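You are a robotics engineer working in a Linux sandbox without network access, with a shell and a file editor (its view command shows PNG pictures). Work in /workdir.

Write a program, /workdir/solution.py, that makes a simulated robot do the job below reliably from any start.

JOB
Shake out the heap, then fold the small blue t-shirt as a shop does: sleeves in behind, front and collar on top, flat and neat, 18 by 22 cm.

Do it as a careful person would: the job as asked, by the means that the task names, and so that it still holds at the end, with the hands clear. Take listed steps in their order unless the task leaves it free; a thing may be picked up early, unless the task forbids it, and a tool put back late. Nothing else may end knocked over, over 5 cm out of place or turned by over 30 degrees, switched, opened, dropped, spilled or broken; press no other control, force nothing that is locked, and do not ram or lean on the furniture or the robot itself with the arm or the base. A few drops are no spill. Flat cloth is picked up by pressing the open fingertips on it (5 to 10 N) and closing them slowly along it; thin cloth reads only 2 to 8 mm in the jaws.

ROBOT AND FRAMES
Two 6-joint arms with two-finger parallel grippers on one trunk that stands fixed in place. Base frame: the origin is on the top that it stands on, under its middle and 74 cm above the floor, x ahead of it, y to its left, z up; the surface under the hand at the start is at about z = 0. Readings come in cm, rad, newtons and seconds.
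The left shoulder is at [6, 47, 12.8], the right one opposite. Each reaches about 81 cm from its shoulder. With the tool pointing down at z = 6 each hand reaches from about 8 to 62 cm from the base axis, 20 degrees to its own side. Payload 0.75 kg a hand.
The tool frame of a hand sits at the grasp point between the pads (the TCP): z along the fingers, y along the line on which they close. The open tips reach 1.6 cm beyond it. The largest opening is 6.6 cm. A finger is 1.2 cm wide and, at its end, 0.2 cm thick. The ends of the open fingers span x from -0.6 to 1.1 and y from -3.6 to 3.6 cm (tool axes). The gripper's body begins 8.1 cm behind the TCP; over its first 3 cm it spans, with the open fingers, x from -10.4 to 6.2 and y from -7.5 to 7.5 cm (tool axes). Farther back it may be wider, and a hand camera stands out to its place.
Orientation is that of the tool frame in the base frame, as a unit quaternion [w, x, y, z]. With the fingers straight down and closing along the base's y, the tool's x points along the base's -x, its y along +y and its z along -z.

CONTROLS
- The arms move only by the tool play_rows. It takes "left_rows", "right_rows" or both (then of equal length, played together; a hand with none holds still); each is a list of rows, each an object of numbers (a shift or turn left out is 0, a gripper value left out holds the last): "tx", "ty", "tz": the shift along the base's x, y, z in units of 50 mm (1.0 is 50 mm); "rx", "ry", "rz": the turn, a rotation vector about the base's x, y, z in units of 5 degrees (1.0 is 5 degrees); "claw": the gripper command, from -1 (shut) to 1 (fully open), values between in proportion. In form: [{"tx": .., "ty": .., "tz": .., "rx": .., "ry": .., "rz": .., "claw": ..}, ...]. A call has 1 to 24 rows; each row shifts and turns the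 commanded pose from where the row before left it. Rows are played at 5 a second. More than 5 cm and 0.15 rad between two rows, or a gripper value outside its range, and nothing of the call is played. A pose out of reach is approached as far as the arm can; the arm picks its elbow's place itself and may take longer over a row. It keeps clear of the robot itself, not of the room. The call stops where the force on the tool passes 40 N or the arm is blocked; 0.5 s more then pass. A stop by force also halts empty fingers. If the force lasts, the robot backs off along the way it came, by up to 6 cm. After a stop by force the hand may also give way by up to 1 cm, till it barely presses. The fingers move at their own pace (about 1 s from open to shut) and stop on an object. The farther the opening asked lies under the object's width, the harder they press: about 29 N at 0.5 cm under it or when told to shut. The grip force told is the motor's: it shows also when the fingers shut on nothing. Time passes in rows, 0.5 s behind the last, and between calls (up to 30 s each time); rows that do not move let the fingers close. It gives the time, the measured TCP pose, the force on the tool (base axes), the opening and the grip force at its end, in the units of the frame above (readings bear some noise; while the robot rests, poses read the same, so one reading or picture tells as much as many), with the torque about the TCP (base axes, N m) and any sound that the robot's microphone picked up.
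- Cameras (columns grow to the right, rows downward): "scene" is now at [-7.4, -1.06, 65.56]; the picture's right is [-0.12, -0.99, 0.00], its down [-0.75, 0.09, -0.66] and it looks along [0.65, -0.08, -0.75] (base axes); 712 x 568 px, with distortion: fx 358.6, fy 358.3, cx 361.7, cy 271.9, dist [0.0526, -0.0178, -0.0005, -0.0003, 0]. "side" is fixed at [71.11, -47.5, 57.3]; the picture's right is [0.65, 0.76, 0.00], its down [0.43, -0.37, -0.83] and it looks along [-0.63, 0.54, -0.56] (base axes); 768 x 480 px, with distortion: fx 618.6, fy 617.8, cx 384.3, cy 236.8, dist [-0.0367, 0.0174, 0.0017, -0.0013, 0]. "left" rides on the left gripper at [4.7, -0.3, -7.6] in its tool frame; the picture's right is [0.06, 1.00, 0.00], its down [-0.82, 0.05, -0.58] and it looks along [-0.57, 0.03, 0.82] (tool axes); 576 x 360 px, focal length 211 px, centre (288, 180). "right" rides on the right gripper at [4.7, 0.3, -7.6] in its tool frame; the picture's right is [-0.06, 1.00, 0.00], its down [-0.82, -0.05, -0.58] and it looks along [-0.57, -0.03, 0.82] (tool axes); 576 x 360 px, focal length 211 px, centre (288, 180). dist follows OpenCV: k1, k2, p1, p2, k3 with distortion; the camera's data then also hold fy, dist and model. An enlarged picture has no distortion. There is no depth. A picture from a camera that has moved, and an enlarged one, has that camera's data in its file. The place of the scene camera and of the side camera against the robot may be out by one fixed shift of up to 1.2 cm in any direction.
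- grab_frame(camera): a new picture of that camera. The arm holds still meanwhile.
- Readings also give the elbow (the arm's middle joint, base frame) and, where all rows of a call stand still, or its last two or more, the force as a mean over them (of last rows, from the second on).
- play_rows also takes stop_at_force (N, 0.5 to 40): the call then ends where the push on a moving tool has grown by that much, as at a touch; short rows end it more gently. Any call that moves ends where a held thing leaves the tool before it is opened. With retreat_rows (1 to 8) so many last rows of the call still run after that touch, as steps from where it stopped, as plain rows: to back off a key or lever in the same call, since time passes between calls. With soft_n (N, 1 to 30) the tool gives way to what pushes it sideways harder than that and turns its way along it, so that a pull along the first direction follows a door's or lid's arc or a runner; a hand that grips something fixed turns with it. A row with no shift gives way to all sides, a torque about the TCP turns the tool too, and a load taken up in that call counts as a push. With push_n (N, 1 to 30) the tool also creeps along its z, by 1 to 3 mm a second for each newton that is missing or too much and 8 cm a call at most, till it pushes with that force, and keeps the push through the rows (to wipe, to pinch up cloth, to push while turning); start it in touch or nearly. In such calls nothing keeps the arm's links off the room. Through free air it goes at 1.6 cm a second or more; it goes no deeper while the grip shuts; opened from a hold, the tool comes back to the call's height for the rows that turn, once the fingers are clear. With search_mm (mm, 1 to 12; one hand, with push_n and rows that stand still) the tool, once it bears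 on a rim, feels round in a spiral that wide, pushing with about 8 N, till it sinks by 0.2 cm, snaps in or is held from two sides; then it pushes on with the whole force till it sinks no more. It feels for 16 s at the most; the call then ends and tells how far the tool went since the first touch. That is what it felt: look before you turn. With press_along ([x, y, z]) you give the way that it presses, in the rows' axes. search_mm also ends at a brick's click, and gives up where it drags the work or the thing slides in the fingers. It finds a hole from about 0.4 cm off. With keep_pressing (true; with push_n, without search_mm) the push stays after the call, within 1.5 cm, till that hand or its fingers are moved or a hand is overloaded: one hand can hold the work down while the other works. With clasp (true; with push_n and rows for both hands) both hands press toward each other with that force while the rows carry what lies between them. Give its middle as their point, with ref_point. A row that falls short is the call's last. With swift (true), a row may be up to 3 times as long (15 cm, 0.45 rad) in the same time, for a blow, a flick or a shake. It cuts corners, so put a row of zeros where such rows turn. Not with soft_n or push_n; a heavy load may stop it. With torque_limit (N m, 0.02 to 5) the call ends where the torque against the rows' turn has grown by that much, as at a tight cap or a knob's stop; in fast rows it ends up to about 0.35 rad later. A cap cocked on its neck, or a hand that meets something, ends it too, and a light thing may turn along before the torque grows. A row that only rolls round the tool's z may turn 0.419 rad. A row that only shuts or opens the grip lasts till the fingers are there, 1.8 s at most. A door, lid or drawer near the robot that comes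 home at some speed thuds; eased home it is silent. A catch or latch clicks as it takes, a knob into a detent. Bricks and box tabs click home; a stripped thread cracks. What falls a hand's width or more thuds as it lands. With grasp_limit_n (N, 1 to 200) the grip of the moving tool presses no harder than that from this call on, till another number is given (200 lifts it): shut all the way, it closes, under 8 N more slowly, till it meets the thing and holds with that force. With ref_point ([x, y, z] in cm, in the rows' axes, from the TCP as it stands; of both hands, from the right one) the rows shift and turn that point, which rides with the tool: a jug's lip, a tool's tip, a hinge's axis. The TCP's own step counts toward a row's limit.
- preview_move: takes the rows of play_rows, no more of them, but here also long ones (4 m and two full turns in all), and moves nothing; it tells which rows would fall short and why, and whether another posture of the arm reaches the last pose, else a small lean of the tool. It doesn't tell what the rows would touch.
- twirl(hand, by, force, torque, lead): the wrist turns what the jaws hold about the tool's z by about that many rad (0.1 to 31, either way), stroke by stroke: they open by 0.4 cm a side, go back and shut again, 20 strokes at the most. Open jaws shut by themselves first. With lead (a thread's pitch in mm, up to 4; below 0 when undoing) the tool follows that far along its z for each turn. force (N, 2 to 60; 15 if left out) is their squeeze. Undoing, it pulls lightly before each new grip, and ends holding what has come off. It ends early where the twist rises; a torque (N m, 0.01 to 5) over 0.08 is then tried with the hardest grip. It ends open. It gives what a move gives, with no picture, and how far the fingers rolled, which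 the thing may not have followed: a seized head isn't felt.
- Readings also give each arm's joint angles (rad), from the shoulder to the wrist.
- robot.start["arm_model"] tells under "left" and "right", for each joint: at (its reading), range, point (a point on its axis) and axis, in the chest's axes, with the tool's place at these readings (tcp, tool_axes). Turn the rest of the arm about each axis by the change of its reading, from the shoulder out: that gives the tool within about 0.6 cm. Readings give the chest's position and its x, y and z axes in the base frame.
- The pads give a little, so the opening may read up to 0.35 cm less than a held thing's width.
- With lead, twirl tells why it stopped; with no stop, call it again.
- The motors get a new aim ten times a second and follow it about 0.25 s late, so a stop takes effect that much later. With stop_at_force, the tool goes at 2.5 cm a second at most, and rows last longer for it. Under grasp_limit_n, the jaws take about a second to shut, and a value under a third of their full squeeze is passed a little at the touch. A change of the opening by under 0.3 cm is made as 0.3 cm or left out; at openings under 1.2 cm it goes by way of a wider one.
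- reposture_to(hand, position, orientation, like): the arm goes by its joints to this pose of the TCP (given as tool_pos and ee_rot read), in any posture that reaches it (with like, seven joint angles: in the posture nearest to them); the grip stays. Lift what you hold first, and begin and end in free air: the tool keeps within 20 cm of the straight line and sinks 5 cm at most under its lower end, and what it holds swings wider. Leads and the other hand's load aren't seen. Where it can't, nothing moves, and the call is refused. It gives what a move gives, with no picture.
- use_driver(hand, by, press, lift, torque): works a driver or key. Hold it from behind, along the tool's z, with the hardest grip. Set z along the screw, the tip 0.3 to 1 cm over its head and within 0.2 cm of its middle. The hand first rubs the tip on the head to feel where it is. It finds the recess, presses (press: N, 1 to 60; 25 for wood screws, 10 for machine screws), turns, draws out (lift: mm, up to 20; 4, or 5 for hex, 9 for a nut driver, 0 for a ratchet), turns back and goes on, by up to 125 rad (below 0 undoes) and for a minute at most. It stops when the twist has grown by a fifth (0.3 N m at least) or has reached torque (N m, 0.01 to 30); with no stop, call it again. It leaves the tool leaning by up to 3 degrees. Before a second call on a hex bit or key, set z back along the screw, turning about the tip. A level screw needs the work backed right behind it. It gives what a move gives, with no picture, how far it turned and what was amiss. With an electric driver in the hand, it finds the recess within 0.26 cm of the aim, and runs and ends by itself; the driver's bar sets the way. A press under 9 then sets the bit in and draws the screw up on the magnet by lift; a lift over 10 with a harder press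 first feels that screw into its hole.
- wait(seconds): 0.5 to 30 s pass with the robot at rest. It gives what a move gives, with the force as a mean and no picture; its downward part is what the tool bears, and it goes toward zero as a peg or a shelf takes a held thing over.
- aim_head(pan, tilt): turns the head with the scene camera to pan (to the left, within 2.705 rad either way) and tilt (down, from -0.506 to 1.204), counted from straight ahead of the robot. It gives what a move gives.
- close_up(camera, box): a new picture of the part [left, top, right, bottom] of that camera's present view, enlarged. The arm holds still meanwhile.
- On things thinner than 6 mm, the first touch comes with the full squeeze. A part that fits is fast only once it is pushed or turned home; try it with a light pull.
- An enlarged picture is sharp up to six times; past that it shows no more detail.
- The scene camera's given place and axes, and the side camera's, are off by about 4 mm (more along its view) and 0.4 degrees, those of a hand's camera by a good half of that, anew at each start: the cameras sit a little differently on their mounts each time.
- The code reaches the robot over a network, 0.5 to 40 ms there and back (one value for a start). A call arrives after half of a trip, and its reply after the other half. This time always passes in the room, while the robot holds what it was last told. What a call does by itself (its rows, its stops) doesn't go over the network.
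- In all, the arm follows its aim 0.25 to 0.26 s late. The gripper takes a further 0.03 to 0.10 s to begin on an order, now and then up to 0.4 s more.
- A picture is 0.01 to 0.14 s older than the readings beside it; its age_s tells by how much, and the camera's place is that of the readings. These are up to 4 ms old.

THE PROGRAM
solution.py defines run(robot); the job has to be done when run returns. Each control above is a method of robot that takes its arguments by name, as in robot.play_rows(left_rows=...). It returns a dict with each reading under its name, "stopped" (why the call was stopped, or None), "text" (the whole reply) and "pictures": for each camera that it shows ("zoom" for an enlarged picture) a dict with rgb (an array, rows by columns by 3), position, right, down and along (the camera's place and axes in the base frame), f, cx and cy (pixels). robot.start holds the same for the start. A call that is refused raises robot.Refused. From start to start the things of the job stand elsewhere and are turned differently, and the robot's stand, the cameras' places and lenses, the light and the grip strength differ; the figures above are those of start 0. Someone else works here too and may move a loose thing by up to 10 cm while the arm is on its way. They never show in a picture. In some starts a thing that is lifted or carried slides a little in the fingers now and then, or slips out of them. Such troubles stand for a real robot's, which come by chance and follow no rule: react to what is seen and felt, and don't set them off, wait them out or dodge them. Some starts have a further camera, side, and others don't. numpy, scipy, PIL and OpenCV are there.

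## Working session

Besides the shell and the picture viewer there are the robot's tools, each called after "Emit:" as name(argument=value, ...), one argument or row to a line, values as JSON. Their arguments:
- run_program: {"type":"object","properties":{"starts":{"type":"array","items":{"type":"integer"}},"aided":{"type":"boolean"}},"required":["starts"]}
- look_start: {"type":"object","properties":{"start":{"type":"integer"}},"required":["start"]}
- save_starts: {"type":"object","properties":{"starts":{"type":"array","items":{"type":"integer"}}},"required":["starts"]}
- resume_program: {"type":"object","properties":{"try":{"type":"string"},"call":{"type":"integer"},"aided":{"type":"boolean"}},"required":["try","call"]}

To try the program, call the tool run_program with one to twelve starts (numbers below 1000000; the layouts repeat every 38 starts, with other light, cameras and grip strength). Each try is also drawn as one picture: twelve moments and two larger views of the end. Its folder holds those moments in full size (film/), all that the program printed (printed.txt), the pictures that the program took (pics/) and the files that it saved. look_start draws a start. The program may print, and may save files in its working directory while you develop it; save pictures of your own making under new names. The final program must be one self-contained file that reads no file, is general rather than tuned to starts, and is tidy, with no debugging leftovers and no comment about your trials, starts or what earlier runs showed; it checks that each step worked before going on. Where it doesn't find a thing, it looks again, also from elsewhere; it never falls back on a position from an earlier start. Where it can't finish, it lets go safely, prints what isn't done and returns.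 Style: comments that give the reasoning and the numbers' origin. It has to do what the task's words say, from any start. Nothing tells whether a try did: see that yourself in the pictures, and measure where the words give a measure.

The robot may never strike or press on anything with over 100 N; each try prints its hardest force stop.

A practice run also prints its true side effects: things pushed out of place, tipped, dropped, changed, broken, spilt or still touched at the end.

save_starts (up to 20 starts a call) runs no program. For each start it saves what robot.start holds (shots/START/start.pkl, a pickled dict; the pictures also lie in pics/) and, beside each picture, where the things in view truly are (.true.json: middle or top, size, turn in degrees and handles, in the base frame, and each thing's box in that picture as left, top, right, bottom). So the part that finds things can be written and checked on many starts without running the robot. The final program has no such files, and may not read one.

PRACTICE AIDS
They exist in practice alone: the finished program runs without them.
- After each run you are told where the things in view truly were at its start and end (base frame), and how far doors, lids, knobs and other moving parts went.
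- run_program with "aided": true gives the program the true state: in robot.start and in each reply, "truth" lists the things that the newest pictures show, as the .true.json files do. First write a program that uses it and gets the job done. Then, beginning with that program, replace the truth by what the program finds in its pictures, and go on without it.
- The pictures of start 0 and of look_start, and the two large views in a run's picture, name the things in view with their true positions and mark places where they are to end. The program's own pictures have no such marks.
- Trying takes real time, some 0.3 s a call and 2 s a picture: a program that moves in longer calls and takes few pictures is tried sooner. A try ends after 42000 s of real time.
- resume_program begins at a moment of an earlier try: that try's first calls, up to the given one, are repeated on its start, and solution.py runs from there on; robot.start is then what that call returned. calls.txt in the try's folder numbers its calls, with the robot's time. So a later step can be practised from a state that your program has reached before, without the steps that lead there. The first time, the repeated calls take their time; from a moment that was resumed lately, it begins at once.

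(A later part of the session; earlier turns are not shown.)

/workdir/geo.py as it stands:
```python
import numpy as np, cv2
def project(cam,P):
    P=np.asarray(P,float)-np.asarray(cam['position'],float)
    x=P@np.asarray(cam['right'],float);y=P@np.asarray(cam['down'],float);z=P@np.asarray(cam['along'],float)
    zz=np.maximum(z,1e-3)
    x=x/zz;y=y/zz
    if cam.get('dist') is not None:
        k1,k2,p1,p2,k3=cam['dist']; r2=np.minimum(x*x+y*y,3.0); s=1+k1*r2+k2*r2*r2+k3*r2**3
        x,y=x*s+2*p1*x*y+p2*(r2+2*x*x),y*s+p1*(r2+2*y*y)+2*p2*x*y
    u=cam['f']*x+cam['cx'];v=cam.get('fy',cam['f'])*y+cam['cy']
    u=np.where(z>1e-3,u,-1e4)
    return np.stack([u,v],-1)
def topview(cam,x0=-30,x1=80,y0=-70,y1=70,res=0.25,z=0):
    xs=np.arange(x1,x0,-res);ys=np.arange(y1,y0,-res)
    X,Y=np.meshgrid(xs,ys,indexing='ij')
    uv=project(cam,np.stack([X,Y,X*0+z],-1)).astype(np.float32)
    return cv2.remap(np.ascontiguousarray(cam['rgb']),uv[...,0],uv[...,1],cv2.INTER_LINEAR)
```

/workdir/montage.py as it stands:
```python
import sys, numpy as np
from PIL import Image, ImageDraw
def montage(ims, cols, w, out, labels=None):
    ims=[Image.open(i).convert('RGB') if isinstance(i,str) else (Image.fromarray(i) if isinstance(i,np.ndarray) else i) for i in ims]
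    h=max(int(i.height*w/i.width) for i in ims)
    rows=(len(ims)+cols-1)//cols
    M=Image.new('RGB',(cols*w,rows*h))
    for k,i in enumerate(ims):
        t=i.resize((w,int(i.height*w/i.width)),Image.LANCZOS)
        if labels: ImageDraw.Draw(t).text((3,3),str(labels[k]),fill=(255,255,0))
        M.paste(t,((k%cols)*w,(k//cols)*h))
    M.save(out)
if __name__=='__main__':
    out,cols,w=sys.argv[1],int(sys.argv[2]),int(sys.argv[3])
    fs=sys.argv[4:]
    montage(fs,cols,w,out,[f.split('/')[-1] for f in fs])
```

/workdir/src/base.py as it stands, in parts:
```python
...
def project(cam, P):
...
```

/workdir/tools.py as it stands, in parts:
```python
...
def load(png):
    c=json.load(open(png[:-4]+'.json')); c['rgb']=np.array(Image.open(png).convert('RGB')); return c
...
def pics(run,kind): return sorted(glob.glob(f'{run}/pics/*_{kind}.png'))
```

View /workdir/v/a.png

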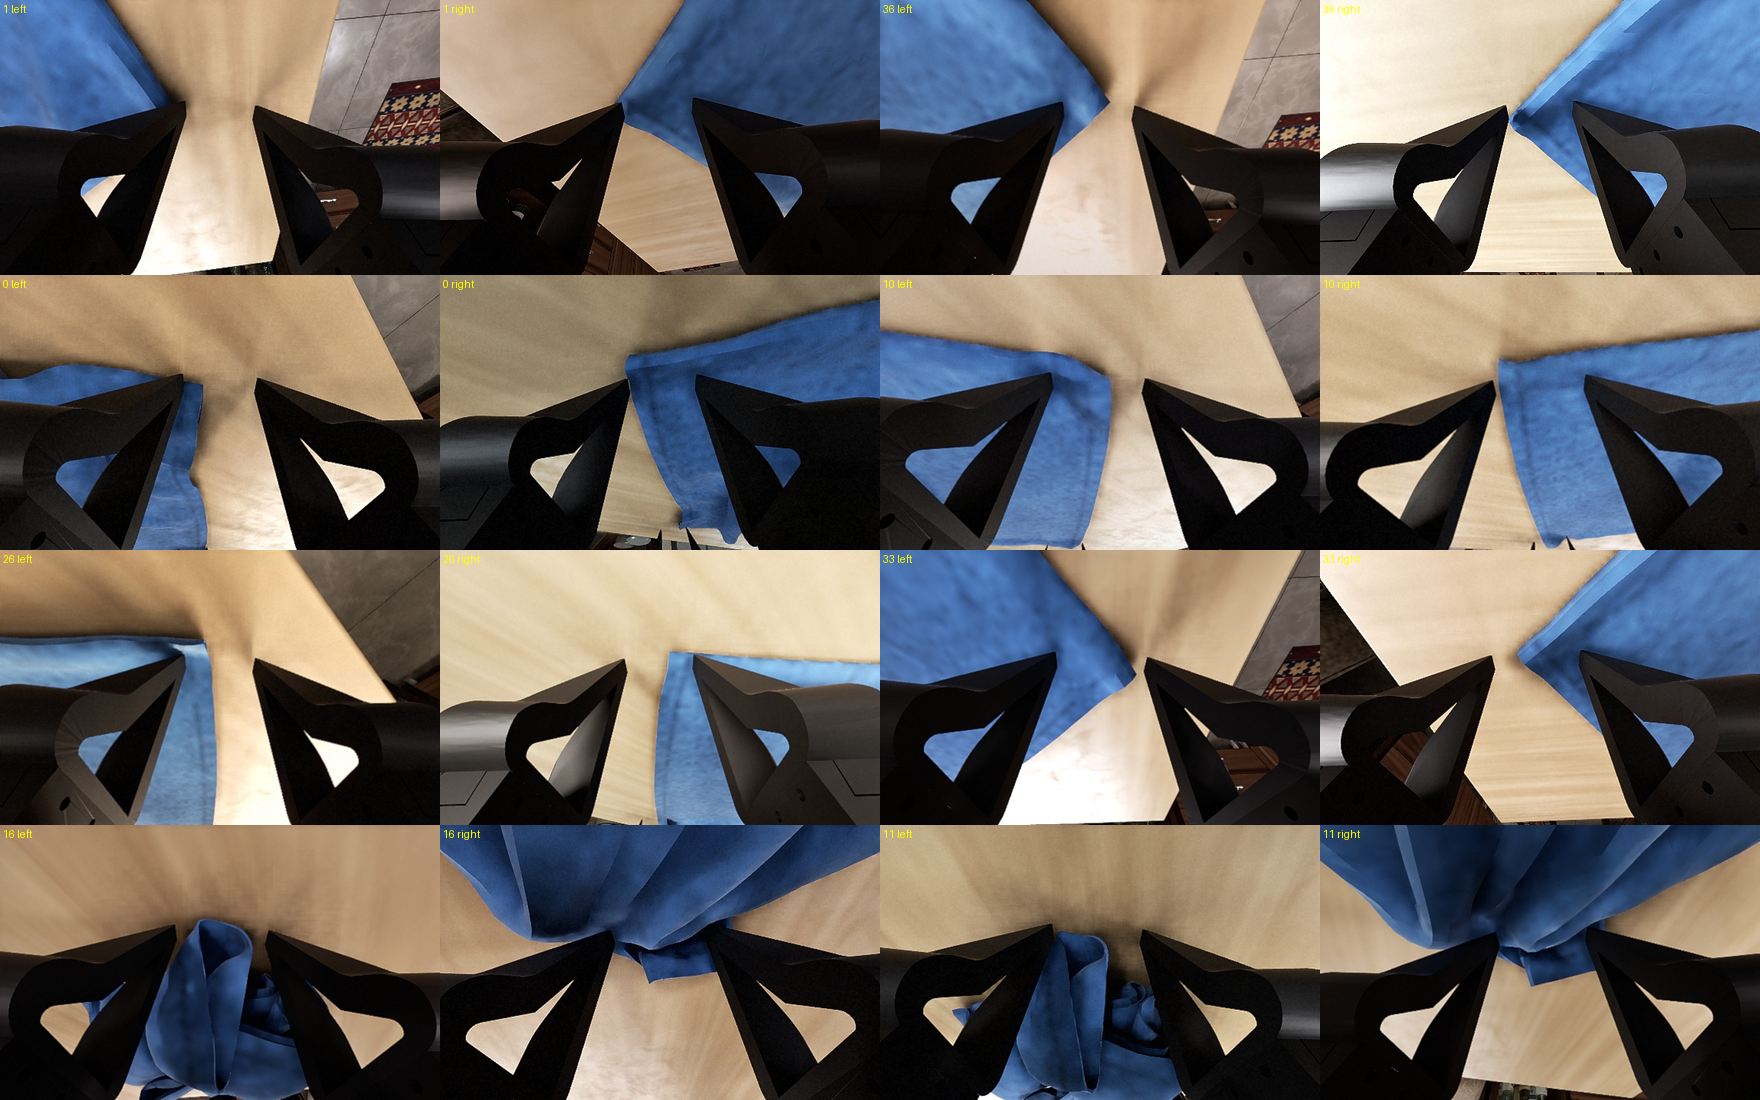

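```bash
cd /workdir; python3 -c "
from tools import *
ims=[];lab=[]
def crop(f,c,r):
    cam=load(f); uv=project(cam,c); d=np.linalg.norm(np.array(c)-cam['position']); k=int(r*cam['f']/d)
    return cv2.resize(cv2.getRectSubPix(cam['rgb'],(2*k,int(1.5*k)),tuple(map(float,uv))),(480,360),interpolation=cv2.INTER_CUBIC)
for s in (10,33,26):
    r=f'runs/007_start{s}'
    ims+=[pics(r,'left')[-1],crop(pics(r,'side')[-2],[26,-3,9],24),crop(pics(r,'scene')[-2],[18,-3,4],22),pics(r,'zoom')[-1]]; lab+=[s]*4
montage(ims,4,460,'v/a.png',lab)
"; for s in 10 33; do grep -v " pic " runs/007_start$s/log.txt | tail -9 | sed -E 's/real=[0-9]+ //; s/stop=None //' | cut -c1-175; done
```

```text
[56] t=74.6 release L [25.58, 40.02, 23.83] cmd[26.0, 40.0, 24.0] F[0.7, -0.7, -1.8] w5.44 g0.0 R [25.28, -40.35, 24.08] cmd[26.0, -40.0, 24.0] F[2.7, 1.3, 1.4] w5.44 g0.1
side right area 680 rect [42.6 20. ]
pair [([46.1, 3.0], [0.0, 5.0]), ([43.7, -11.0], [0.0, 5.0])] 2.8
[59] t=79.3 descend L [45.66, 3.27, 2.17] cmd[46.1, 3.0, 1.2] F[2.8, -0.7, 17.5] w5.47 g0.8 R [42.89, -11.61, 1.59] cmd[43.7, -11.0, 1.2] F[0.6, 0.4, 2.1] w5.44 g0.1
[63] t=85.0 close L [45.27, 3.13, 2.21] cmd[46.1, 3.0, 1.2] F[-1.0, -1.3, 7.6] w0.49 g13.3 R [42.66, -11.22, 1.54] cmd[43.7, -11.0, 1.2] F[2.2, 3.2, 9.2] w0.65 g4.9
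[64] t=87.2 fold up L [26.49, 3.71, 11.65] cmd[26.9, 3.1, 13.0] F[2.8, -5.5, 1.7] w0.41 g22.3 R [24.75, -11.33, 12.27] cmd[25.6, -11.0, 13.0] F[1.4, 4.3, 0.6] w0.23 g22.1
[67] t=89.3 fold down L [7.28, 3.58, 5.11] cmd[7.6, 3.1, 4.5] F[0.7, -1.2, 2.3] w0.41 g22.0 R [6.86, -11.36, 5.32] cmd[7.6, -10.9, 4.5] F[0.4, 0.6, 1.3] w0.23 g21.2
[69] t=94.2 release L [25.56, 40.42, 24.12] cmd[26.0, 40.0, 24.0] F[0.3, -0.2, -2.5] w5.44 g0.1 R [25.08, -40.26, 24.22] cmd[26.0, -40.0, 24.0] F[-2.3, -0.2, -2.7] w5.42 g0.0
end area 342 rect [22.1 21.8]
[65] t=89.9 close L [44.48, 6.81, 2.91] cmd[44.7, 7.2, 1.2] F[0.3, -0.7, 1.6] w0.0 g25.7 R [43.73, -6.54, 2.06] cmd[44.3, -6.4, 1.2] F[-0.9, -0.5, 6.6] w0.2 g33.2
[66] t=92.0 fold up L [26.37, 4.34, 16.66] cmd[26.2, 5.2, 18.0] F[2.6, -5.0, -0.2] w0.0 g25.9 R [26.43, -8.38, 16.85] cmd[26.8, -8.3, 18.0] F[2.8, 4.4, 0.8] w0.2 g33.0
[69] t=97.5 fold down L [11.15, 3.16, 12.07] cmd[11.3, 3.6, 12.6] F[0.8, -0.1, -0.6] w0.0 g26.4 R [12.08, -10.1, 12.11] cmd[12.6, -9.8, 12.6] F[1.9, 4.1, 0.6] w0.2 g33.0
[70] t=102.8 fold down L [9.12, 2.81, 10.66] cmd[9.2, 3.4, 10.1] F[-0.3, -0.7, 1.9] w0.0 g25.6 R [9.9, -10.41, 10.12] cmd[10.6, -10.1, 10.1] F[0.3, 3.2, 0.9] w0.2 g33.2
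[71] t=103.8 fold down L [8.18, 2.65, 6.84] cmd[7.8, 3.2, 4.5] F[0.6, -1.4, 1.8] w0.0 g25.1 R [8.56, -10.5, 5.28] cmd[9.2, -10.2, 4.5] F[0.8, -0.3, 1.3] w0.2 g33.1
     | left hand out of reach, approached as far as the arm can: row 2 (row 2: the arm would meet the robot's body; short by 1.7 cm and 0.017 rad)
[73] t=109.8 release L [18.99, 24.09, 22.43] cmd[18.6, 25.0, 20.5] F[1.8, -3.2, 1.2] w5.42 g0.1 R [18.48, -27.87, 20.8] cmd[19.2, -27.9, 20.5] F[2.4, 2.8, 1.6] w5.36 g0.1
[74] t=113.0 release L [26.3, 39.31, 25.76] cmd[26.0, 40.0, 24.0] F[1.0, -0.9, -2.1] w5.42 g0.0 R [24.97, -40.2, 24.31] cmd[26.0, -40.0, 24.0] F[-2.2, -0.1, -2.3] w5.36 g0.0
end area 323 rect [22.4 17.4]
```

View /workdir/v/a.png

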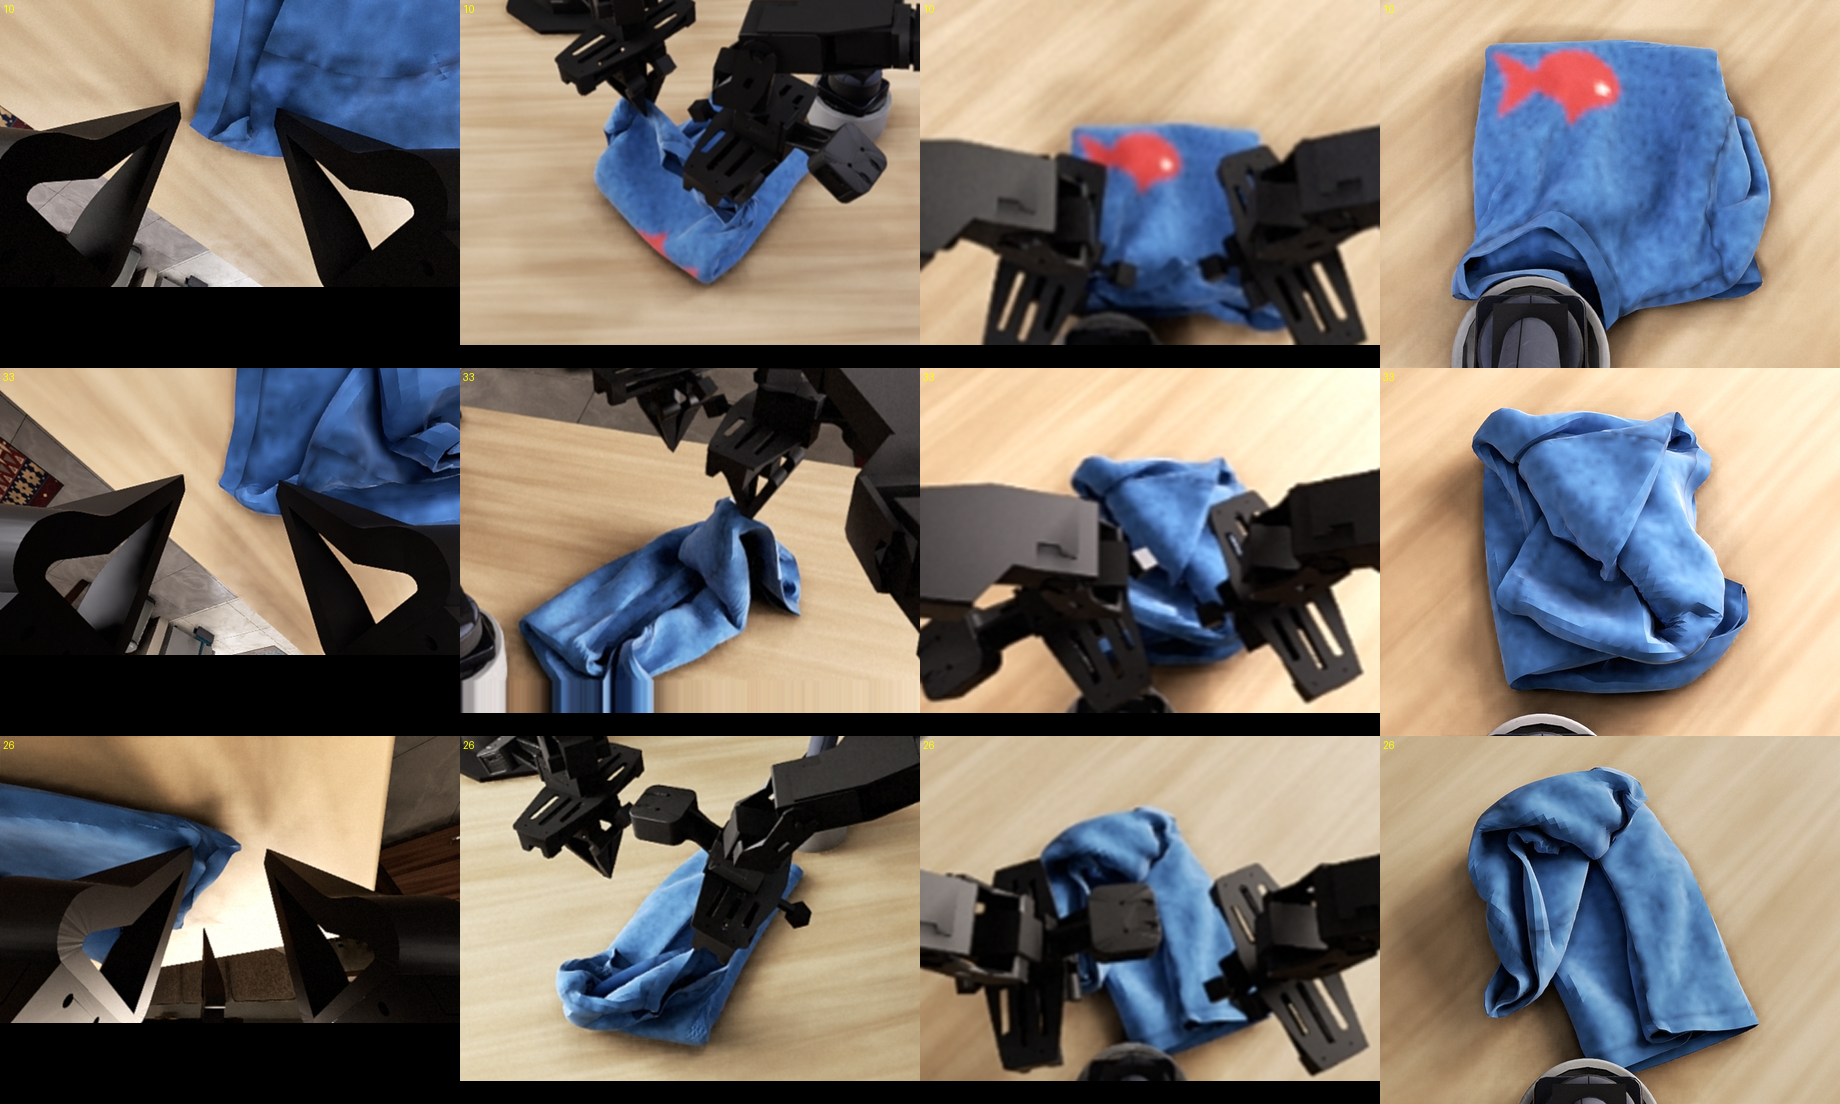

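```bash
cd /workdir; ls; ls runs; cat src/base.py
```

```text
fake.py
geo.py
montage.py
pics
runs
shots
solution.py
src
start0
tabs.pkl
tools.py
v
002_start1
004_start7
005_start7
006_start17
006_start4
006_start7
006_start8
007_start0
007_start1
007_start10
007_start11
007_start16
007_start20
007_start24
007_start25
007_start26
007_start32
007_start33
007_start36
import time
import cv2
import numpy as np
from scipy import ndimage
from scipy.spatial.transform import Rotation as Rot

HANDS = ("left", "right")
OTHER = {"left": "right", "right": "left"}
SIDE = {"left": 1.0, "right": -1.0}
SHOULDER = {h: np.array([6.0, 47.0 * SIDE[h], 12.8]) for h in HANDS}
UPPER, FORE, WRIST = 30.6, 30.0, 20.0
TIP = 1.6
DOWN = Rot.from_matrix(np.diag([-1.0, 1.0, -1.0]))
UP = np.array([0.0, 0.0, 1.0])

def LOG(*a):
    with open("log.txt", "a") as f:
        print(*a, file=f)
    print(*a)

def unit(v):
    v = np.asarray(v, float)
    return v / max(np.linalg.norm(v), 1e-9)

def wrap(a):
    return (a + np.pi) % (2 * np.pi) - np.pi

def at(xy, z):
    return np.array([xy[0], xy[1], z], float)

def joints(hand, pos, rot):
    """(heading, shoulder, elbow, forearm roll, wrist pitch, wrist roll) or None"""
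    R = rot.as_matrix()
    w = np.asarray(pos) - WRIST * R[:, 2] - SHOULDER[hand]
    r, head = np.hypot(w[0], w[1]), np.arctan2(w[1], w[0])
    d = np.hypot(r, w[2])
    if d > UPPER + FORE - 0.05 or d < 8:
        return None
    up = np.arctan2(r, w[2]) - np.arccos((UPPER**2 + d * d - FORE**2) / (2 * UPPER * d))
    bend = np.pi - np.arccos((UPPER**2 + FORE**2 - d * d) / (2 * UPPER * FORE))
    q2 = up - 0.197
    q4 = bend + 0.197
    F = (Rot.from_euler("z", head) * Rot.from_euler("y", q2 + q4)).as_matrix()
    M = F.T @ R
    q6 = np.arccos(np.clip(M[2, 2], -1, 1))
    return np.array([head, q2, q4, np.arctan2(M[1, 2], M[0, 2]), q6, np.arctan2(M[2, 1], -M[2, 0])])

def reachable(hand, pos, rot):
    q = joints(hand, pos, rot)
    return q is not None and q[1] < 1.15 and 0.45 < q[2] < 2.95 and 0.25 < q[4] < 2.12 and abs(q[5]) < 2.9 and abs(q[3]) < 2.0

def heading(hand, pos):
    return np.arctan2(pos[1] - SHOULDER[hand][1], pos[0] - SHOULDER[hand][0])

def grip_rot(hand, pos, yaw, lean=0.0):
    """fingers down, tool -x along yaw; then leaned away from the shoulder as far as reach needs."""
    a = heading(hand, pos)
    axis = np.array([np.sin(a), -np.cos(a), 0.0])
    for l in np.arange(lean, 2.0, 0.04):
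        rot = Rot.from_rotvec(axis * l) * Rot.from_euler("z", yaw) * DOWN
        if reachable(hand, pos, rot):
            return rot
    return None

def split(hand, pos, rot):
    """(tilt rotation vector, yaw within half a turn of the arm's heading)"""
    z = rot.as_matrix()[:, 2]
    tilt = unit(np.cross(-UP, z)) * np.arccos(np.clip(-z[2], -1, 1))
    yaw = (Rot.from_rotvec(-tilt) * rot * DOWN.inv()).as_rotvec()[2]
    a = heading(hand, pos)
    return tilt, a + wrap(yaw - a)

def join(tilt, yaw):
    return Rot.from_rotvec(tilt) * Rot.from_euler("z", yaw) * DOWN

def fit(h, p, r):
    a = heading(h, p)
    axis = np.array([np.sin(a), -np.cos(a), 0.0])
    tilt, yaw = split(h, p, r)
    yaw = a + np.clip(yaw - a, -2.7, 2.7)
    for l in np.arange(0, 2.0, 0.04):
        for sgn in (1, -1):
            q = join(tilt + sgn * axis * l, yaw)
            if reachable(h, p, q):
                return np.array(p, float), q, None
    raise ValueError((h, p))

BALLS = np.array([[0, 0, 0, 1.2], [0, 0, -3, 2.8], [0, -2.5, -6, 2.5], [0, 2.5, -6, 2.5], [0, -5.2, -9.8, 3], [0, 5.2, -9.8, 3], [0, 0, -10, 4],
                  [-7.6, 0, -11, 3.6], [4.2, 0, -9, 2.4], [0, 0, -15, 3.8], [0, 0, -20, 3.8]], float)

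def balls(h, p, r):
    B = np.c_[p + r.apply(BALLS[:, :3]), BALLS[:, 3]]
    q = joints(h, p, r)
    if q is None:
        return B
    elbow = SHOULDER[h] + UPPER * np.array([np.sin(q[1] + 0.197) * np.cos(q[0]), np.sin(q[1] + 0.197) * np.sin(q[0]), np.cos(q[1] + 0.197)])
    arm = B[-1, :3] + np.linspace(0.2, 1, 5)[:, None] * (elbow - B[-1, :3])
    return np.r_[B, np.c_[arm, np.full(5, 3.6)]]

def gap(A, B):
    return (np.linalg.norm(A[:, None, :3] - B[None, :, :3], axis=2) - A[:, None, 3] - B[None, :, 3]).min()

def yaw_for(hand, pos, close_dir, prefer=None):
    """yaw at which the jaws close along close_dir (angle)"""
    a = heading(hand, pos) if prefer is None else prefer
    y = close_dir - np.pi / 2
    return a + (y - a + np.pi / 2) % np.pi - np.pi / 2

def project(cam, P):
    P = np.asarray(P, float) - np.asarray(cam["position"], float)
    z = P @ np.asarray(cam["along"], float)
    x = P @ np.asarray(cam["right"], float) / np.maximum(z, 1e-3)
    y = P @ np.asarray(cam["down"], float) / np.maximum(z, 1e-3)
    if cam.get("dist") is not None:
        k1, k2, p1, p2, k3 = cam["dist"]
        r2 = np.minimum(x * x + y * y, 3.0)
        s = 1 + k1 * r2 + k2 * r2**2 + k3 * r2**3
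        x, y = x * s + 2 * p1 * x * y + p2 * (r2 + 2 * x * x), y * s + p1 * (r2 + 2 * y * y) + 2 * p2 * x * y
    u = np.where(z > 1e-3, cam["f"] * x + cam["cx"], -1e4)
    return np.stack([u, cam.get("fy", cam["f"]) * y + cam["cy"]], -1)

RES, XMAX, YMAX, NX, NY = 0.2, 75.0, 60.0, 500, 600
GX, GY = np.meshgrid(XMAX - RES * np.arange(NX), YMAX - RES * np.arange(NY), indexing="ij")

def top_view(cam, z=0.4):
    uv = project(cam, np.stack([GX, GY, np.full_like(GX, z)], -1)).astype(np.float32)
    return cv2.remap(np.ascontiguousarray(cam["rgb"]), uv[..., 0], uv[..., 1], cv2.INTER_LINEAR)

def blue(rgb):
    f = cv2.GaussianBlur(rgb, (0, 0), 0.8).astype(np.float32)
    r, g, b = f[..., 0], f[..., 1], f[..., 2]
    return (b - r > 0.3 * b + 4) & (g > r) & (b > g)

def shirt_mask(top):
    m = blue(top) & (GX < 62) & (np.abs(GY) < 48)
    m = ndimage.binary_opening(m, iterations=1)
    lab, n = ndimage.label(ndimage.binary_closing(m, iterations=2))
    if not n:
        return m
    return ndimage.binary_fill_holes(lab == 1 + np.argmax(np.bincount(lab.ravel())[1:]))

def points(mask):
    return np.stack([GX[mask], GY[mask]], -1)

class Rig:
    def __init__(self, robot):
        self.robot = robot
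        self.now = dict(robot.start)
        self.cmd = {}
        self.claw = {h: 2 * self.now[h + "_gripper_width"] / 6.6 - 1 for h in HANDS}
        self.t0 = time.time()
        self.n = 0
        self.truth = robot.start.get('truth', [None])[0]
        for h in HANDS:
            self.sync(h)
    def pos(self, h):
        return np.array(self.now[h + "_tool_pos"], float)
    def rot(self, h):
        return Rot.from_quat(np.roll(self.now[h + "_ee_rot"], -1))
    def sync(self, h):
        self.cmd[h] = (self.pos(h), self.rot(h))
    def log(self, tag):
        r = self.now
        LOG(f"[{self.n}] t={r['t']} real={time.time()-self.t0:.0f} {tag} stop={r['stopped']}", *[f"{h[0].upper()} {r[h+'_tool_pos']} cmd{np.round(self.cmd[h][0],1).tolist()} F{r[h+'_contact_force']} w{r[h+'_gripper_width']} g{r[h+'_gripper_force']}" for h in HANDS])
        known = ("t:", "left_", "right_", "chest", "head pan", "left joints", "right joints")
        for line in r["text"].split("\n"):
            if not line.startswith(known):
                LOG("     |", line)
    def play(self, poses, tag="", **opt):
        """poses: hand -> list of (pos, rot, claw), one per row"""
        n = max(len(p) for p in poses.values())
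        for k in range(0, n, 24):
            args = {}
            for h, seq in poses.items():
                seq = (list(seq) + [seq[-1]] * (n - len(seq)))[k:k + 24]
                rows = []
                for p, r, c in seq:
                    d, w = (p - self.cmd[h][0]) / 5.0, np.degrees((r * self.cmd[h][1].inv()).as_rotvec()) / 5.0
                    row = dict(zip(("tx", "ty", "tz", "rx", "ry", "rz"), map(float, np.r_[d, w])))
                    if c is not None and c != self.claw[h]:
                        row["claw"] = self.claw[h] = float(c)
                    rows.append(row)
                    self.cmd[h] = (np.array(p, float), r)
                args[h + "_rows"] = rows
            self.now.update(self.robot.play_rows(**args, **opt))
            self.n += 1
            self.log(tag)
            off = False
            for h in poses:
                if self.now["stopped"] or np.linalg.norm(self.pos(h) - self.cmd[h][0]) > 3.5:
                    self.sync(h)
                    off = True
            if off:
                return False
        return True
    def path(self, legs, start=None):
        """legs: list of (speed cm/row, {hand: (pos, rot, claw)})"""
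        hands = {h for _, leg in legs for h in leg}
        cur = {h: self.cmd[h] for h in hands}
        out = {h: [] for h in hands}
        for step, leg in legs:
            goal = {}
            for h in hands:
                p, r, c = leg.get(h, (cur[h][0], None, None))
                goal[h] = (np.array(p, float), cur[h][1] if r is None else r, c)
            ends = {h: (split(h, *cur[h]), split(h, *goal[h][:2])) for h in hands}
            n = max(max(np.linalg.norm(goal[h][0] - cur[h][0]) / step, np.hypot(np.linalg.norm(b[0] - a[0]), b[1] - a[1]) / (0.125 * max(1, step / 4.9))) for h, (a, b) in ends.items())
            n = max(1, int(np.ceil(n - 1e-6)))
            for h, (a, b) in ends.items():
                for t in np.arange(1, n + 1) / n:
                    out[h].append((cur[h][0] + (goal[h][0] - cur[h][0]) * t, join(a[0] + (b[0] - a[0]) * t, a[1] + (b[1] - a[1]) * t), goal[h][2]))
                cur[h] = goal[h][:2]
        return out
    def move(self, *legs, tag="", **opt):
        return self.play(self.path(legs), tag, **opt)
    def grab(self, camera="scene"):
        self.n += 1
        r = self.robot.grab_frame(camera=camera)
        if "truth" in r and camera == "scene":
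            LOG(f"[{self.n}] pic", camera, r["truth"])
            if r["truth"]: self.truth = r["truth"][0]
        return r["pictures"][camera]
    def zoom(self, box, camera="scene"):
        self.n += 1
        return self.robot.close_up(camera=camera, box=[float(b) for b in box])["pictures"]["zoom"]
    def head(self, pan, tilt):
        self.n += 1
        self.now.update(self.robot.aim_head(pan=pan, tilt=tilt))
```

```bash
cd /workdir; cat src/exp3.py; cat src/tail.py; cat fake.py; cat tools.py
```

```text
def park_pose(h):
    p = np.array([26.0, 40.0 * SIDE[h], 24.0])
    return p, grip_rot(h, p, heading(h, p)), None

def look(rig, name):
    cam = rig.grab()
    m = shirt_mask(top_view(cam))
    P = points(m)
    uv = project(cam, np.c_[P, np.zeros(len(P))])
    lo, hi = uv.min(0) - 15, uv.max(0) + 15
    z = rig.zoom([max(lo[0], 0), max(lo[1], 0), min(hi[0], 711), min(hi[1], 567)])
    rect = cv2.minAreaRect(P.astype(np.float32))
    LOG(name, "area", round(m.sum() * RES**2), "rect", np.round(rect[1], 1))
    return points(m)

def ang(v):
    return np.arctan2(v[1], v[0])

def pinch_options(h, xy, normal):
    out = []
    for d in np.radians(np.arange(-60, 61, 15)):
        for flip in (0, np.pi):
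            yaw = normal + d - np.pi / 2 + flip
            turn = wrap(yaw - heading(h, xy))
            for l in np.radians(np.arange(-40, 41, 5)):
                r = Rot.from_euler("z", yaw) * DOWN * Rot.from_euler("y", l)
                if abs(turn) < 2.6 and reachable(h, at(xy, 1.2), r) and reachable(h, at(xy, 5), r):
                    out.append((d * d + 2 * l * l + 0.03 * turn**2, r, d, l))
    return sorted(out, key=lambda o: o[0])[:120]

def pair(T):
    O = {h: pinch_options(h, *T[h]) for h in HANDS}
    B = {h: [balls(h, at(T[h][0], 1.5), o[1]) for o in O[h]] for h in HANDS}
    order = sorted((a[0] + b[0], i, j) for i, a in enumerate(O["left"]) for j, b in enumerate(O["right"]))
    for _, i, j in order:
        if gap(B["left"][i], B["right"][j]) > 2.5:
            break
    LOG("pair", [(np.round(T[h][0], 1).tolist(), np.degrees(O[h][k][2:]).round().tolist()) for h, k in zip(HANDS, (i, j))], round(gap(B["left"][i], B["right"][j]), 1))
    return {h: (T[h][0], O[h][k][1]) for h, k in zip(HANDS, (i, j))}

def pinch(rig, G, opening, push, hover=9):
    c = 2 * opening / 6.6 - 1
    z = {h: TIP * -G[h][1].as_matrix()[2, 2] - 0.35 for h in G}
    rig.move((4.8, {h: (*fit(h, at(G[h][0], hover), G[h][1])[:2], c) for h in G}), (3, {h: (at(G[h][0], 3.5), G[h][1], None) for h in G}),
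             (1.2, {h: (at(G[h][0], z[h]), G[h][1], None) for h in G}), tag="descend")
    for h in G:
        rig.grab(h)
    rig.grab()
    if push:
        steps = [(1, {h: (at(G[h][0], z[h]), G[h][1], float(k)) for h in G}) for k in (c, -1)]
        rig.move(*steps, tag="close", push_n=7)
        for h in G:
            rig.cmd[h] = (at(rig.cmd[h][0], rig.pos(h)[2] - 0.4), rig.cmd[h][1])
    else:
        rig.move((1, {h: (at(G[h][0], z[h]), G[h][1], -1) for h in G}), tag="close")

def release(rig, opening=3.5, park=True):
    here = {h: rig.cmd[h][0] for h in HANDS}
    rig.move((1, {h: (here[h], None, 2 * opening / 6.6 - 1) for h in HANDS}), (2.5, {h: (here[h] + 5 * UP, None, None) for h in HANDS}),
             (4.8, {h: fit(h, here[h] + 11 * UP, rig.cmd[h][1]) for h in HANDS}), (4.8, {h: park_pose(h) for h in HANDS}), tag="release")

def extreme(P, near, d, rad=7):
    Q = P[np.linalg.norm(P - near, axis=1) < rad]
    return Q[np.argmax(Q @ d)] if len(Q) else near

def hang_and_lay(rig, half, y0, top, x0, x1, shake, speed):
    R = {h: rig.cmd[h][1] for h in HANDS}
    both = lambda x, z: {h: fit(h, np.array([x, y0 + SIDE[h] * half, z]), R[h]) for h in HANDS}
    rig.move((4, {h: fit(h, rig.cmd[h][0] + 10 * UP, R[h]) for h in HANDS}), (4.8, both(36, top)), tag="lift")
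    for h in HANDS: rig.grab(h)
    rig.grab()
    if shake:
        A, B = both(32, top), both(44, top - 3)
        seq = {h: [(A[h][0], rig.cmd[h][1], None), (B[h][0], rig.cmd[h][1], None)] * 2 for h in HANDS}
        rig.play(seq, "shake", swift=True)
        rig.grab()
    rig.move((4.8, both(x0, top - 2)), *[(speed, both(x0 + (x1 - x0) * t, (top - 5) * (1 - t) + 3 * t)) for t in (0.0, 0.33, 0.66, 1)], tag="lay")
    release(rig)

def fold(rig, G, ends, height, opening, push):
    pinch(rig, G, opening, push)
    legs = []
    for t in np.linspace(0, np.pi, 9)[1:]:
        leg = {}
        for h in G:
            a, b = at(G[h][0], 1.6), ends[h]
            p = a + (b - a) * (1 - np.cos(t)) / 2 + UP * height[h] * np.sin(t)
            leg[h] = fit(h, p, G[h][1])
        legs.append((4.0, leg))
    rig.move(*legs[:4], tag="fold up")
    rig.grab(); rig.grab("side")
    rig.move(*legs[4:], tag="fold down")
    rig.grab()
    release(rig, opening)

def run(robot):
    rig = Rig(robot)
    T = robot.start["truth"][0]
    keys = {0: (42.3, -7.6), 1: (25.9, -1.4), 10: (33.9, -10.1), 11: (29.9, -5.3), 16: (36.7, -12.2), 20: (41.9, -8.5), 24: (39.3, -11.7), 25: (31.9, -8.1), 32: (27.9, -3.1), 36: (38.1, -14.6), 26: (39.9, -2.2), 33: (26.2, -3.2)}
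    v = int(np.argmin([np.linalg.norm(np.array(k) - T["centre"][:2]) for k in keys.values()]))
    shake, push = v % 2, (v // 2) % 2
    opening = (3.0, 4.2, 5.4)[v % 3]
    a_line = (8.0, 7.0, 6.0)[v // 4]
    LOG("variant", v, "shake", shake, "push", push, "opening", opening, "a", a_line)
    rig.move((4.8, {h: park_pose(h) for h in HANDS}), tag="park")
    rig.head(0, 0.98)
    P = look(rig, "heap")
    c = np.array(T["centre"][:2])
    S = dict(zip(HANDS, sorted([np.array(p[:2]) for p in T["own_corners"][2:]], key=lambda p: -p[1])))
    G = pair({h: (S[h], ang(S[h] - c) + np.pi / 2) for h in HANDS})
    pinch(rig, G, 5.5, 0, hover=14)
    y0 = -2.0
    hang_and_lay(rig, 20, y0, 41, 46, 15, 1, 4.8)
    P = look(rig, "first lay")
    H = dict(zip(HANDS, sorted([np.array(p[:2]) for p in rig.truth["own_corners"][:2]], key=lambda p: -p[1])))
    v_ = unit(H["left"] - H["right"]); u_ = np.array([v_[1], -v_[0]])
    G = {}
    for h in HANDS:
        k = extreme(P, H[h], unit(u_ + SIDE[h] * v_))
        q = k - 1.0 * u_ - 1.5 * SIDE[h] * v_
        G[h] = (q, ang(u_ + (v % 2) * SIDE[h] * v_))
    G = pair(G)
    pinch(rig, G, max(opening, 4.2), push)
    half = min(14.5, np.linalg.norm(G["left"][0] - G["right"][0]) / 2)
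    hang_and_lay(rig, half, y0, 46, 52, 11, shake, (4.8, 3.2)[(v // 3) % 2])
    P = look(rig, "flat")
    T = rig.truth
    H = sorted([np.array(p[:2]) for p in T["own_corners"][:2]], key=lambda p: -p[1])
    S = sorted([np.array(p[:2]) for p in T["own_corners"][2:]], key=lambda p: -p[1])
    hem = (H[0] + H[1]) / 2
    u = unit(np.array(T["neck"][:2]) - hem); w = np.array([-u[1], u[0]])
    if T["lies_open"] < 0.62 or u[0] < 0.8:
        return
    for i, h in enumerate(HANDS):
        s, o = SIDE[h], OTHER[h]
        band = P[np.abs((P - hem) @ u - 2.5) < 1.0]
        k = band[np.argmax(band @ (s * w))] - 0.7 * s * w
        cuff = extreme(P, S[i], unit(s * w - 0.4 * u), 6) - 1.0 * unit(s * w - 0.4 * u)
        G = pair({o: (k, ang(w)), h: (cuff, ang(w))})
        d = {g: (G[g][0] - hem) @ (s * w) - a_line for g in G}
        ends = {g: at(G[g][0] - s * w * (2 * d[g] - 2.5), 3.0) for g in G}
        LOG("fold", d)
        fold(rig, G, ends, {g: max(3, 0.65 * d[g]) for g in G}, opening, push)
        P = look(rig, "side " + h)
    G = {}
    mid = np.mean(np.percentile((P - hem) @ w, [2, 98]))
    for h in HANDS:
        band = P[np.abs((P - hem) @ w - mid - 7.0 * SIDE[h]) < 0.6]
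        k = band[np.argmax(band @ u)] - 1.5 * u
        G[h] = (k, ang(u))
    G = pair(G)
    low = np.percentile((P - hem) @ u, 0.5)
    ends = {h: at(G[h][0] - u * ((G[h][0] - hem) @ u - low - 1.0), 4.5) for h in G}
    fold(rig, G, ends, {h: (10, 15)[v % 2] for h in G}, max(opening, 4.2), push)
    look(rig, "end")
    rig.grab("side")

_run = run
def run(robot):
    try:
        _run(robot)
    except Exception:
        import traceback
        LOG(traceback.format_exc())
    print("=" * 3200)
"""kinematic stand-in that only checks that a program's calls are well-formed"""
import pickle, json, sys, runpy, numpy as np
from scipy.spatial.transform import Rotation as Rot
class Fake:
    class Refused(Exception): pass
    def __init__(s,i):
        s.start=pickle.load(open(f'/workdir/shots/{i}/start.pkl','rb'))
        s.start['truth']=json.load(open(f'/workdir/shots/{i}/pics/000_scene.true.json'))['things']
        s.r={k:v for k,v in s.start.items() if k not in('pictures','truth')}; s.r['text']='t: 0'
    def play_rows(s,left_rows=None,right_rows=None,swift=False,**k):
        n=0
        for h,rows in(('left',left_rows),('right',right_rows)):
            if not rows: continue
            assert len(rows)<=24; n=len(rows)
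            p=np.array(s.r[h+'_tool_pos']);R=Rot.from_quat(np.roll(s.r[h+'_ee_rot'],-1))
            for w in rows:
                d=np.array([w.get(a,0) for a in('tx','ty','tz')])*5; v=np.radians(np.array([w.get(a,0) for a in('rx','ry','rz')])*5)
                f=3 if swift else 1
                assert np.linalg.norm(d)<=5*f and np.linalg.norm(v)<=.15*f,(d,v)
                p=p+d;R=Rot.from_rotvec(v)*R
                if 'claw' in w: s.r[h+'_gripper_width']=max(0.4,(w['claw']+1)*3.3)
            s.r[h+'_tool_pos']=np.round(p,2).tolist(); s.r[h+'_ee_rot']=np.roll(R.as_quat(),1).tolist()
        s.r['t']=round(s.r['t']+.5+.2*n,1)
        return dict(s.r)
    def aim_head(s,**k): s.r['t']+=1; return dict(s.r)
    def wait(s,seconds): s.r['t']+=seconds; return dict(s.r)
    def grab_frame(s,camera):
        r={'pictures':{camera:s.start['pictures'][camera]}}
        if camera=='scene' and s.r['t']>12:
            import geo,cv2
            cam=dict(s.start['pictures'][camera]); im=np.full_like(cam['rgb'],(200,170,120))
            half=[(0,16),(24,15.5),(22,19.5),(30,24),(36,14),(40,5.5),(39,0)]
            P=np.array([(10+a,-2+b,0) for a,b in half]+[(10+a,-2-b,0) for a,b in half[::-1]],float)
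            cv2.fillPoly(im,[geo.project(cam,P).astype(np.int32)],(60,110,180)); cam['rgb']=im
            r={'pictures':{camera:cam},'truth':[dict(own_corners=[[10,13,0],[10,-17,0],[39,21,0],[39,-25,0]],neck=[49,-2,0],lies_open=.9)]}
        return r
    def close_up(s,camera,box): return {'pictures':{'zoom':s.start['pictures'][camera]}}
if __name__=='__main__':
    for i in sys.argv[1:]:
        runpy.run_path('/workdir/solution.py')['run'](Fake(int(i)))
import json,glob,re,ast,numpy as np,cv2
from PIL import Image
from montage import montage
from geo import project
def load(png):
    c=json.load(open(png[:-4]+'.json')); c['rgb']=np.array(Image.open(png).convert('RGB')); return c
def tv(cam,x0=5,x1=48,y0=-30,y1=30,res=0.0625,z=0.5,grid=5,marks=None):
    xs=np.arange(x1,x0,-res);ys=np.arange(y1,y0,-res)
    X,Y=np.meshgrid(xs,ys,indexing='ij')
    uv=project(cam,np.stack([X,Y,X*0+z],-1)).astype(np.float32)
    T=cv2.remap(np.ascontiguousarray(cam['rgb']),uv[...,0],uv[...,1],cv2.INTER_CUBIC)
    px=lambda p:(int(round((y1-p[1])/res)),int(round((x1-p[0])/res)))
    if grid:
        for x in np.arange(np.ceil(x0/grid)*grid,x1,grid):
            cv2.putText(T,str(int(x)),px((x,y1)),0,0.4,(0,0,0),1)
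            for y in np.arange(np.ceil(y0/grid)*grid,y1,grid): cv2.drawMarker(T,px((x,y)),(0,255,0),0,5)
        for y in np.arange(np.ceil(y0/grid)*grid,y1,grid): cv2.putText(T,str(int(y)),px((x0+.3,y)),0,0.4,(0,0,0),1)
    for k,p in enumerate(marks or []):
        cv2.circle(T,px(p),4,(255,255,0),1); cv2.putText(T,'HHSSN'[k%5],(px(p)[0]+5,px(p)[1]),0,0.5,(255,255,0),1)
    return T
def truths(run):
    out=[]
    for l in open(run+'/printed.txt'):
        if ' pic scene' in l: out.append(ast.literal_eval(l[l.index('[{'):])[0])
    return out
def pics(run,kind): return sorted(glob.glob(f'{run}/pics/*_{kind}.png'))
```

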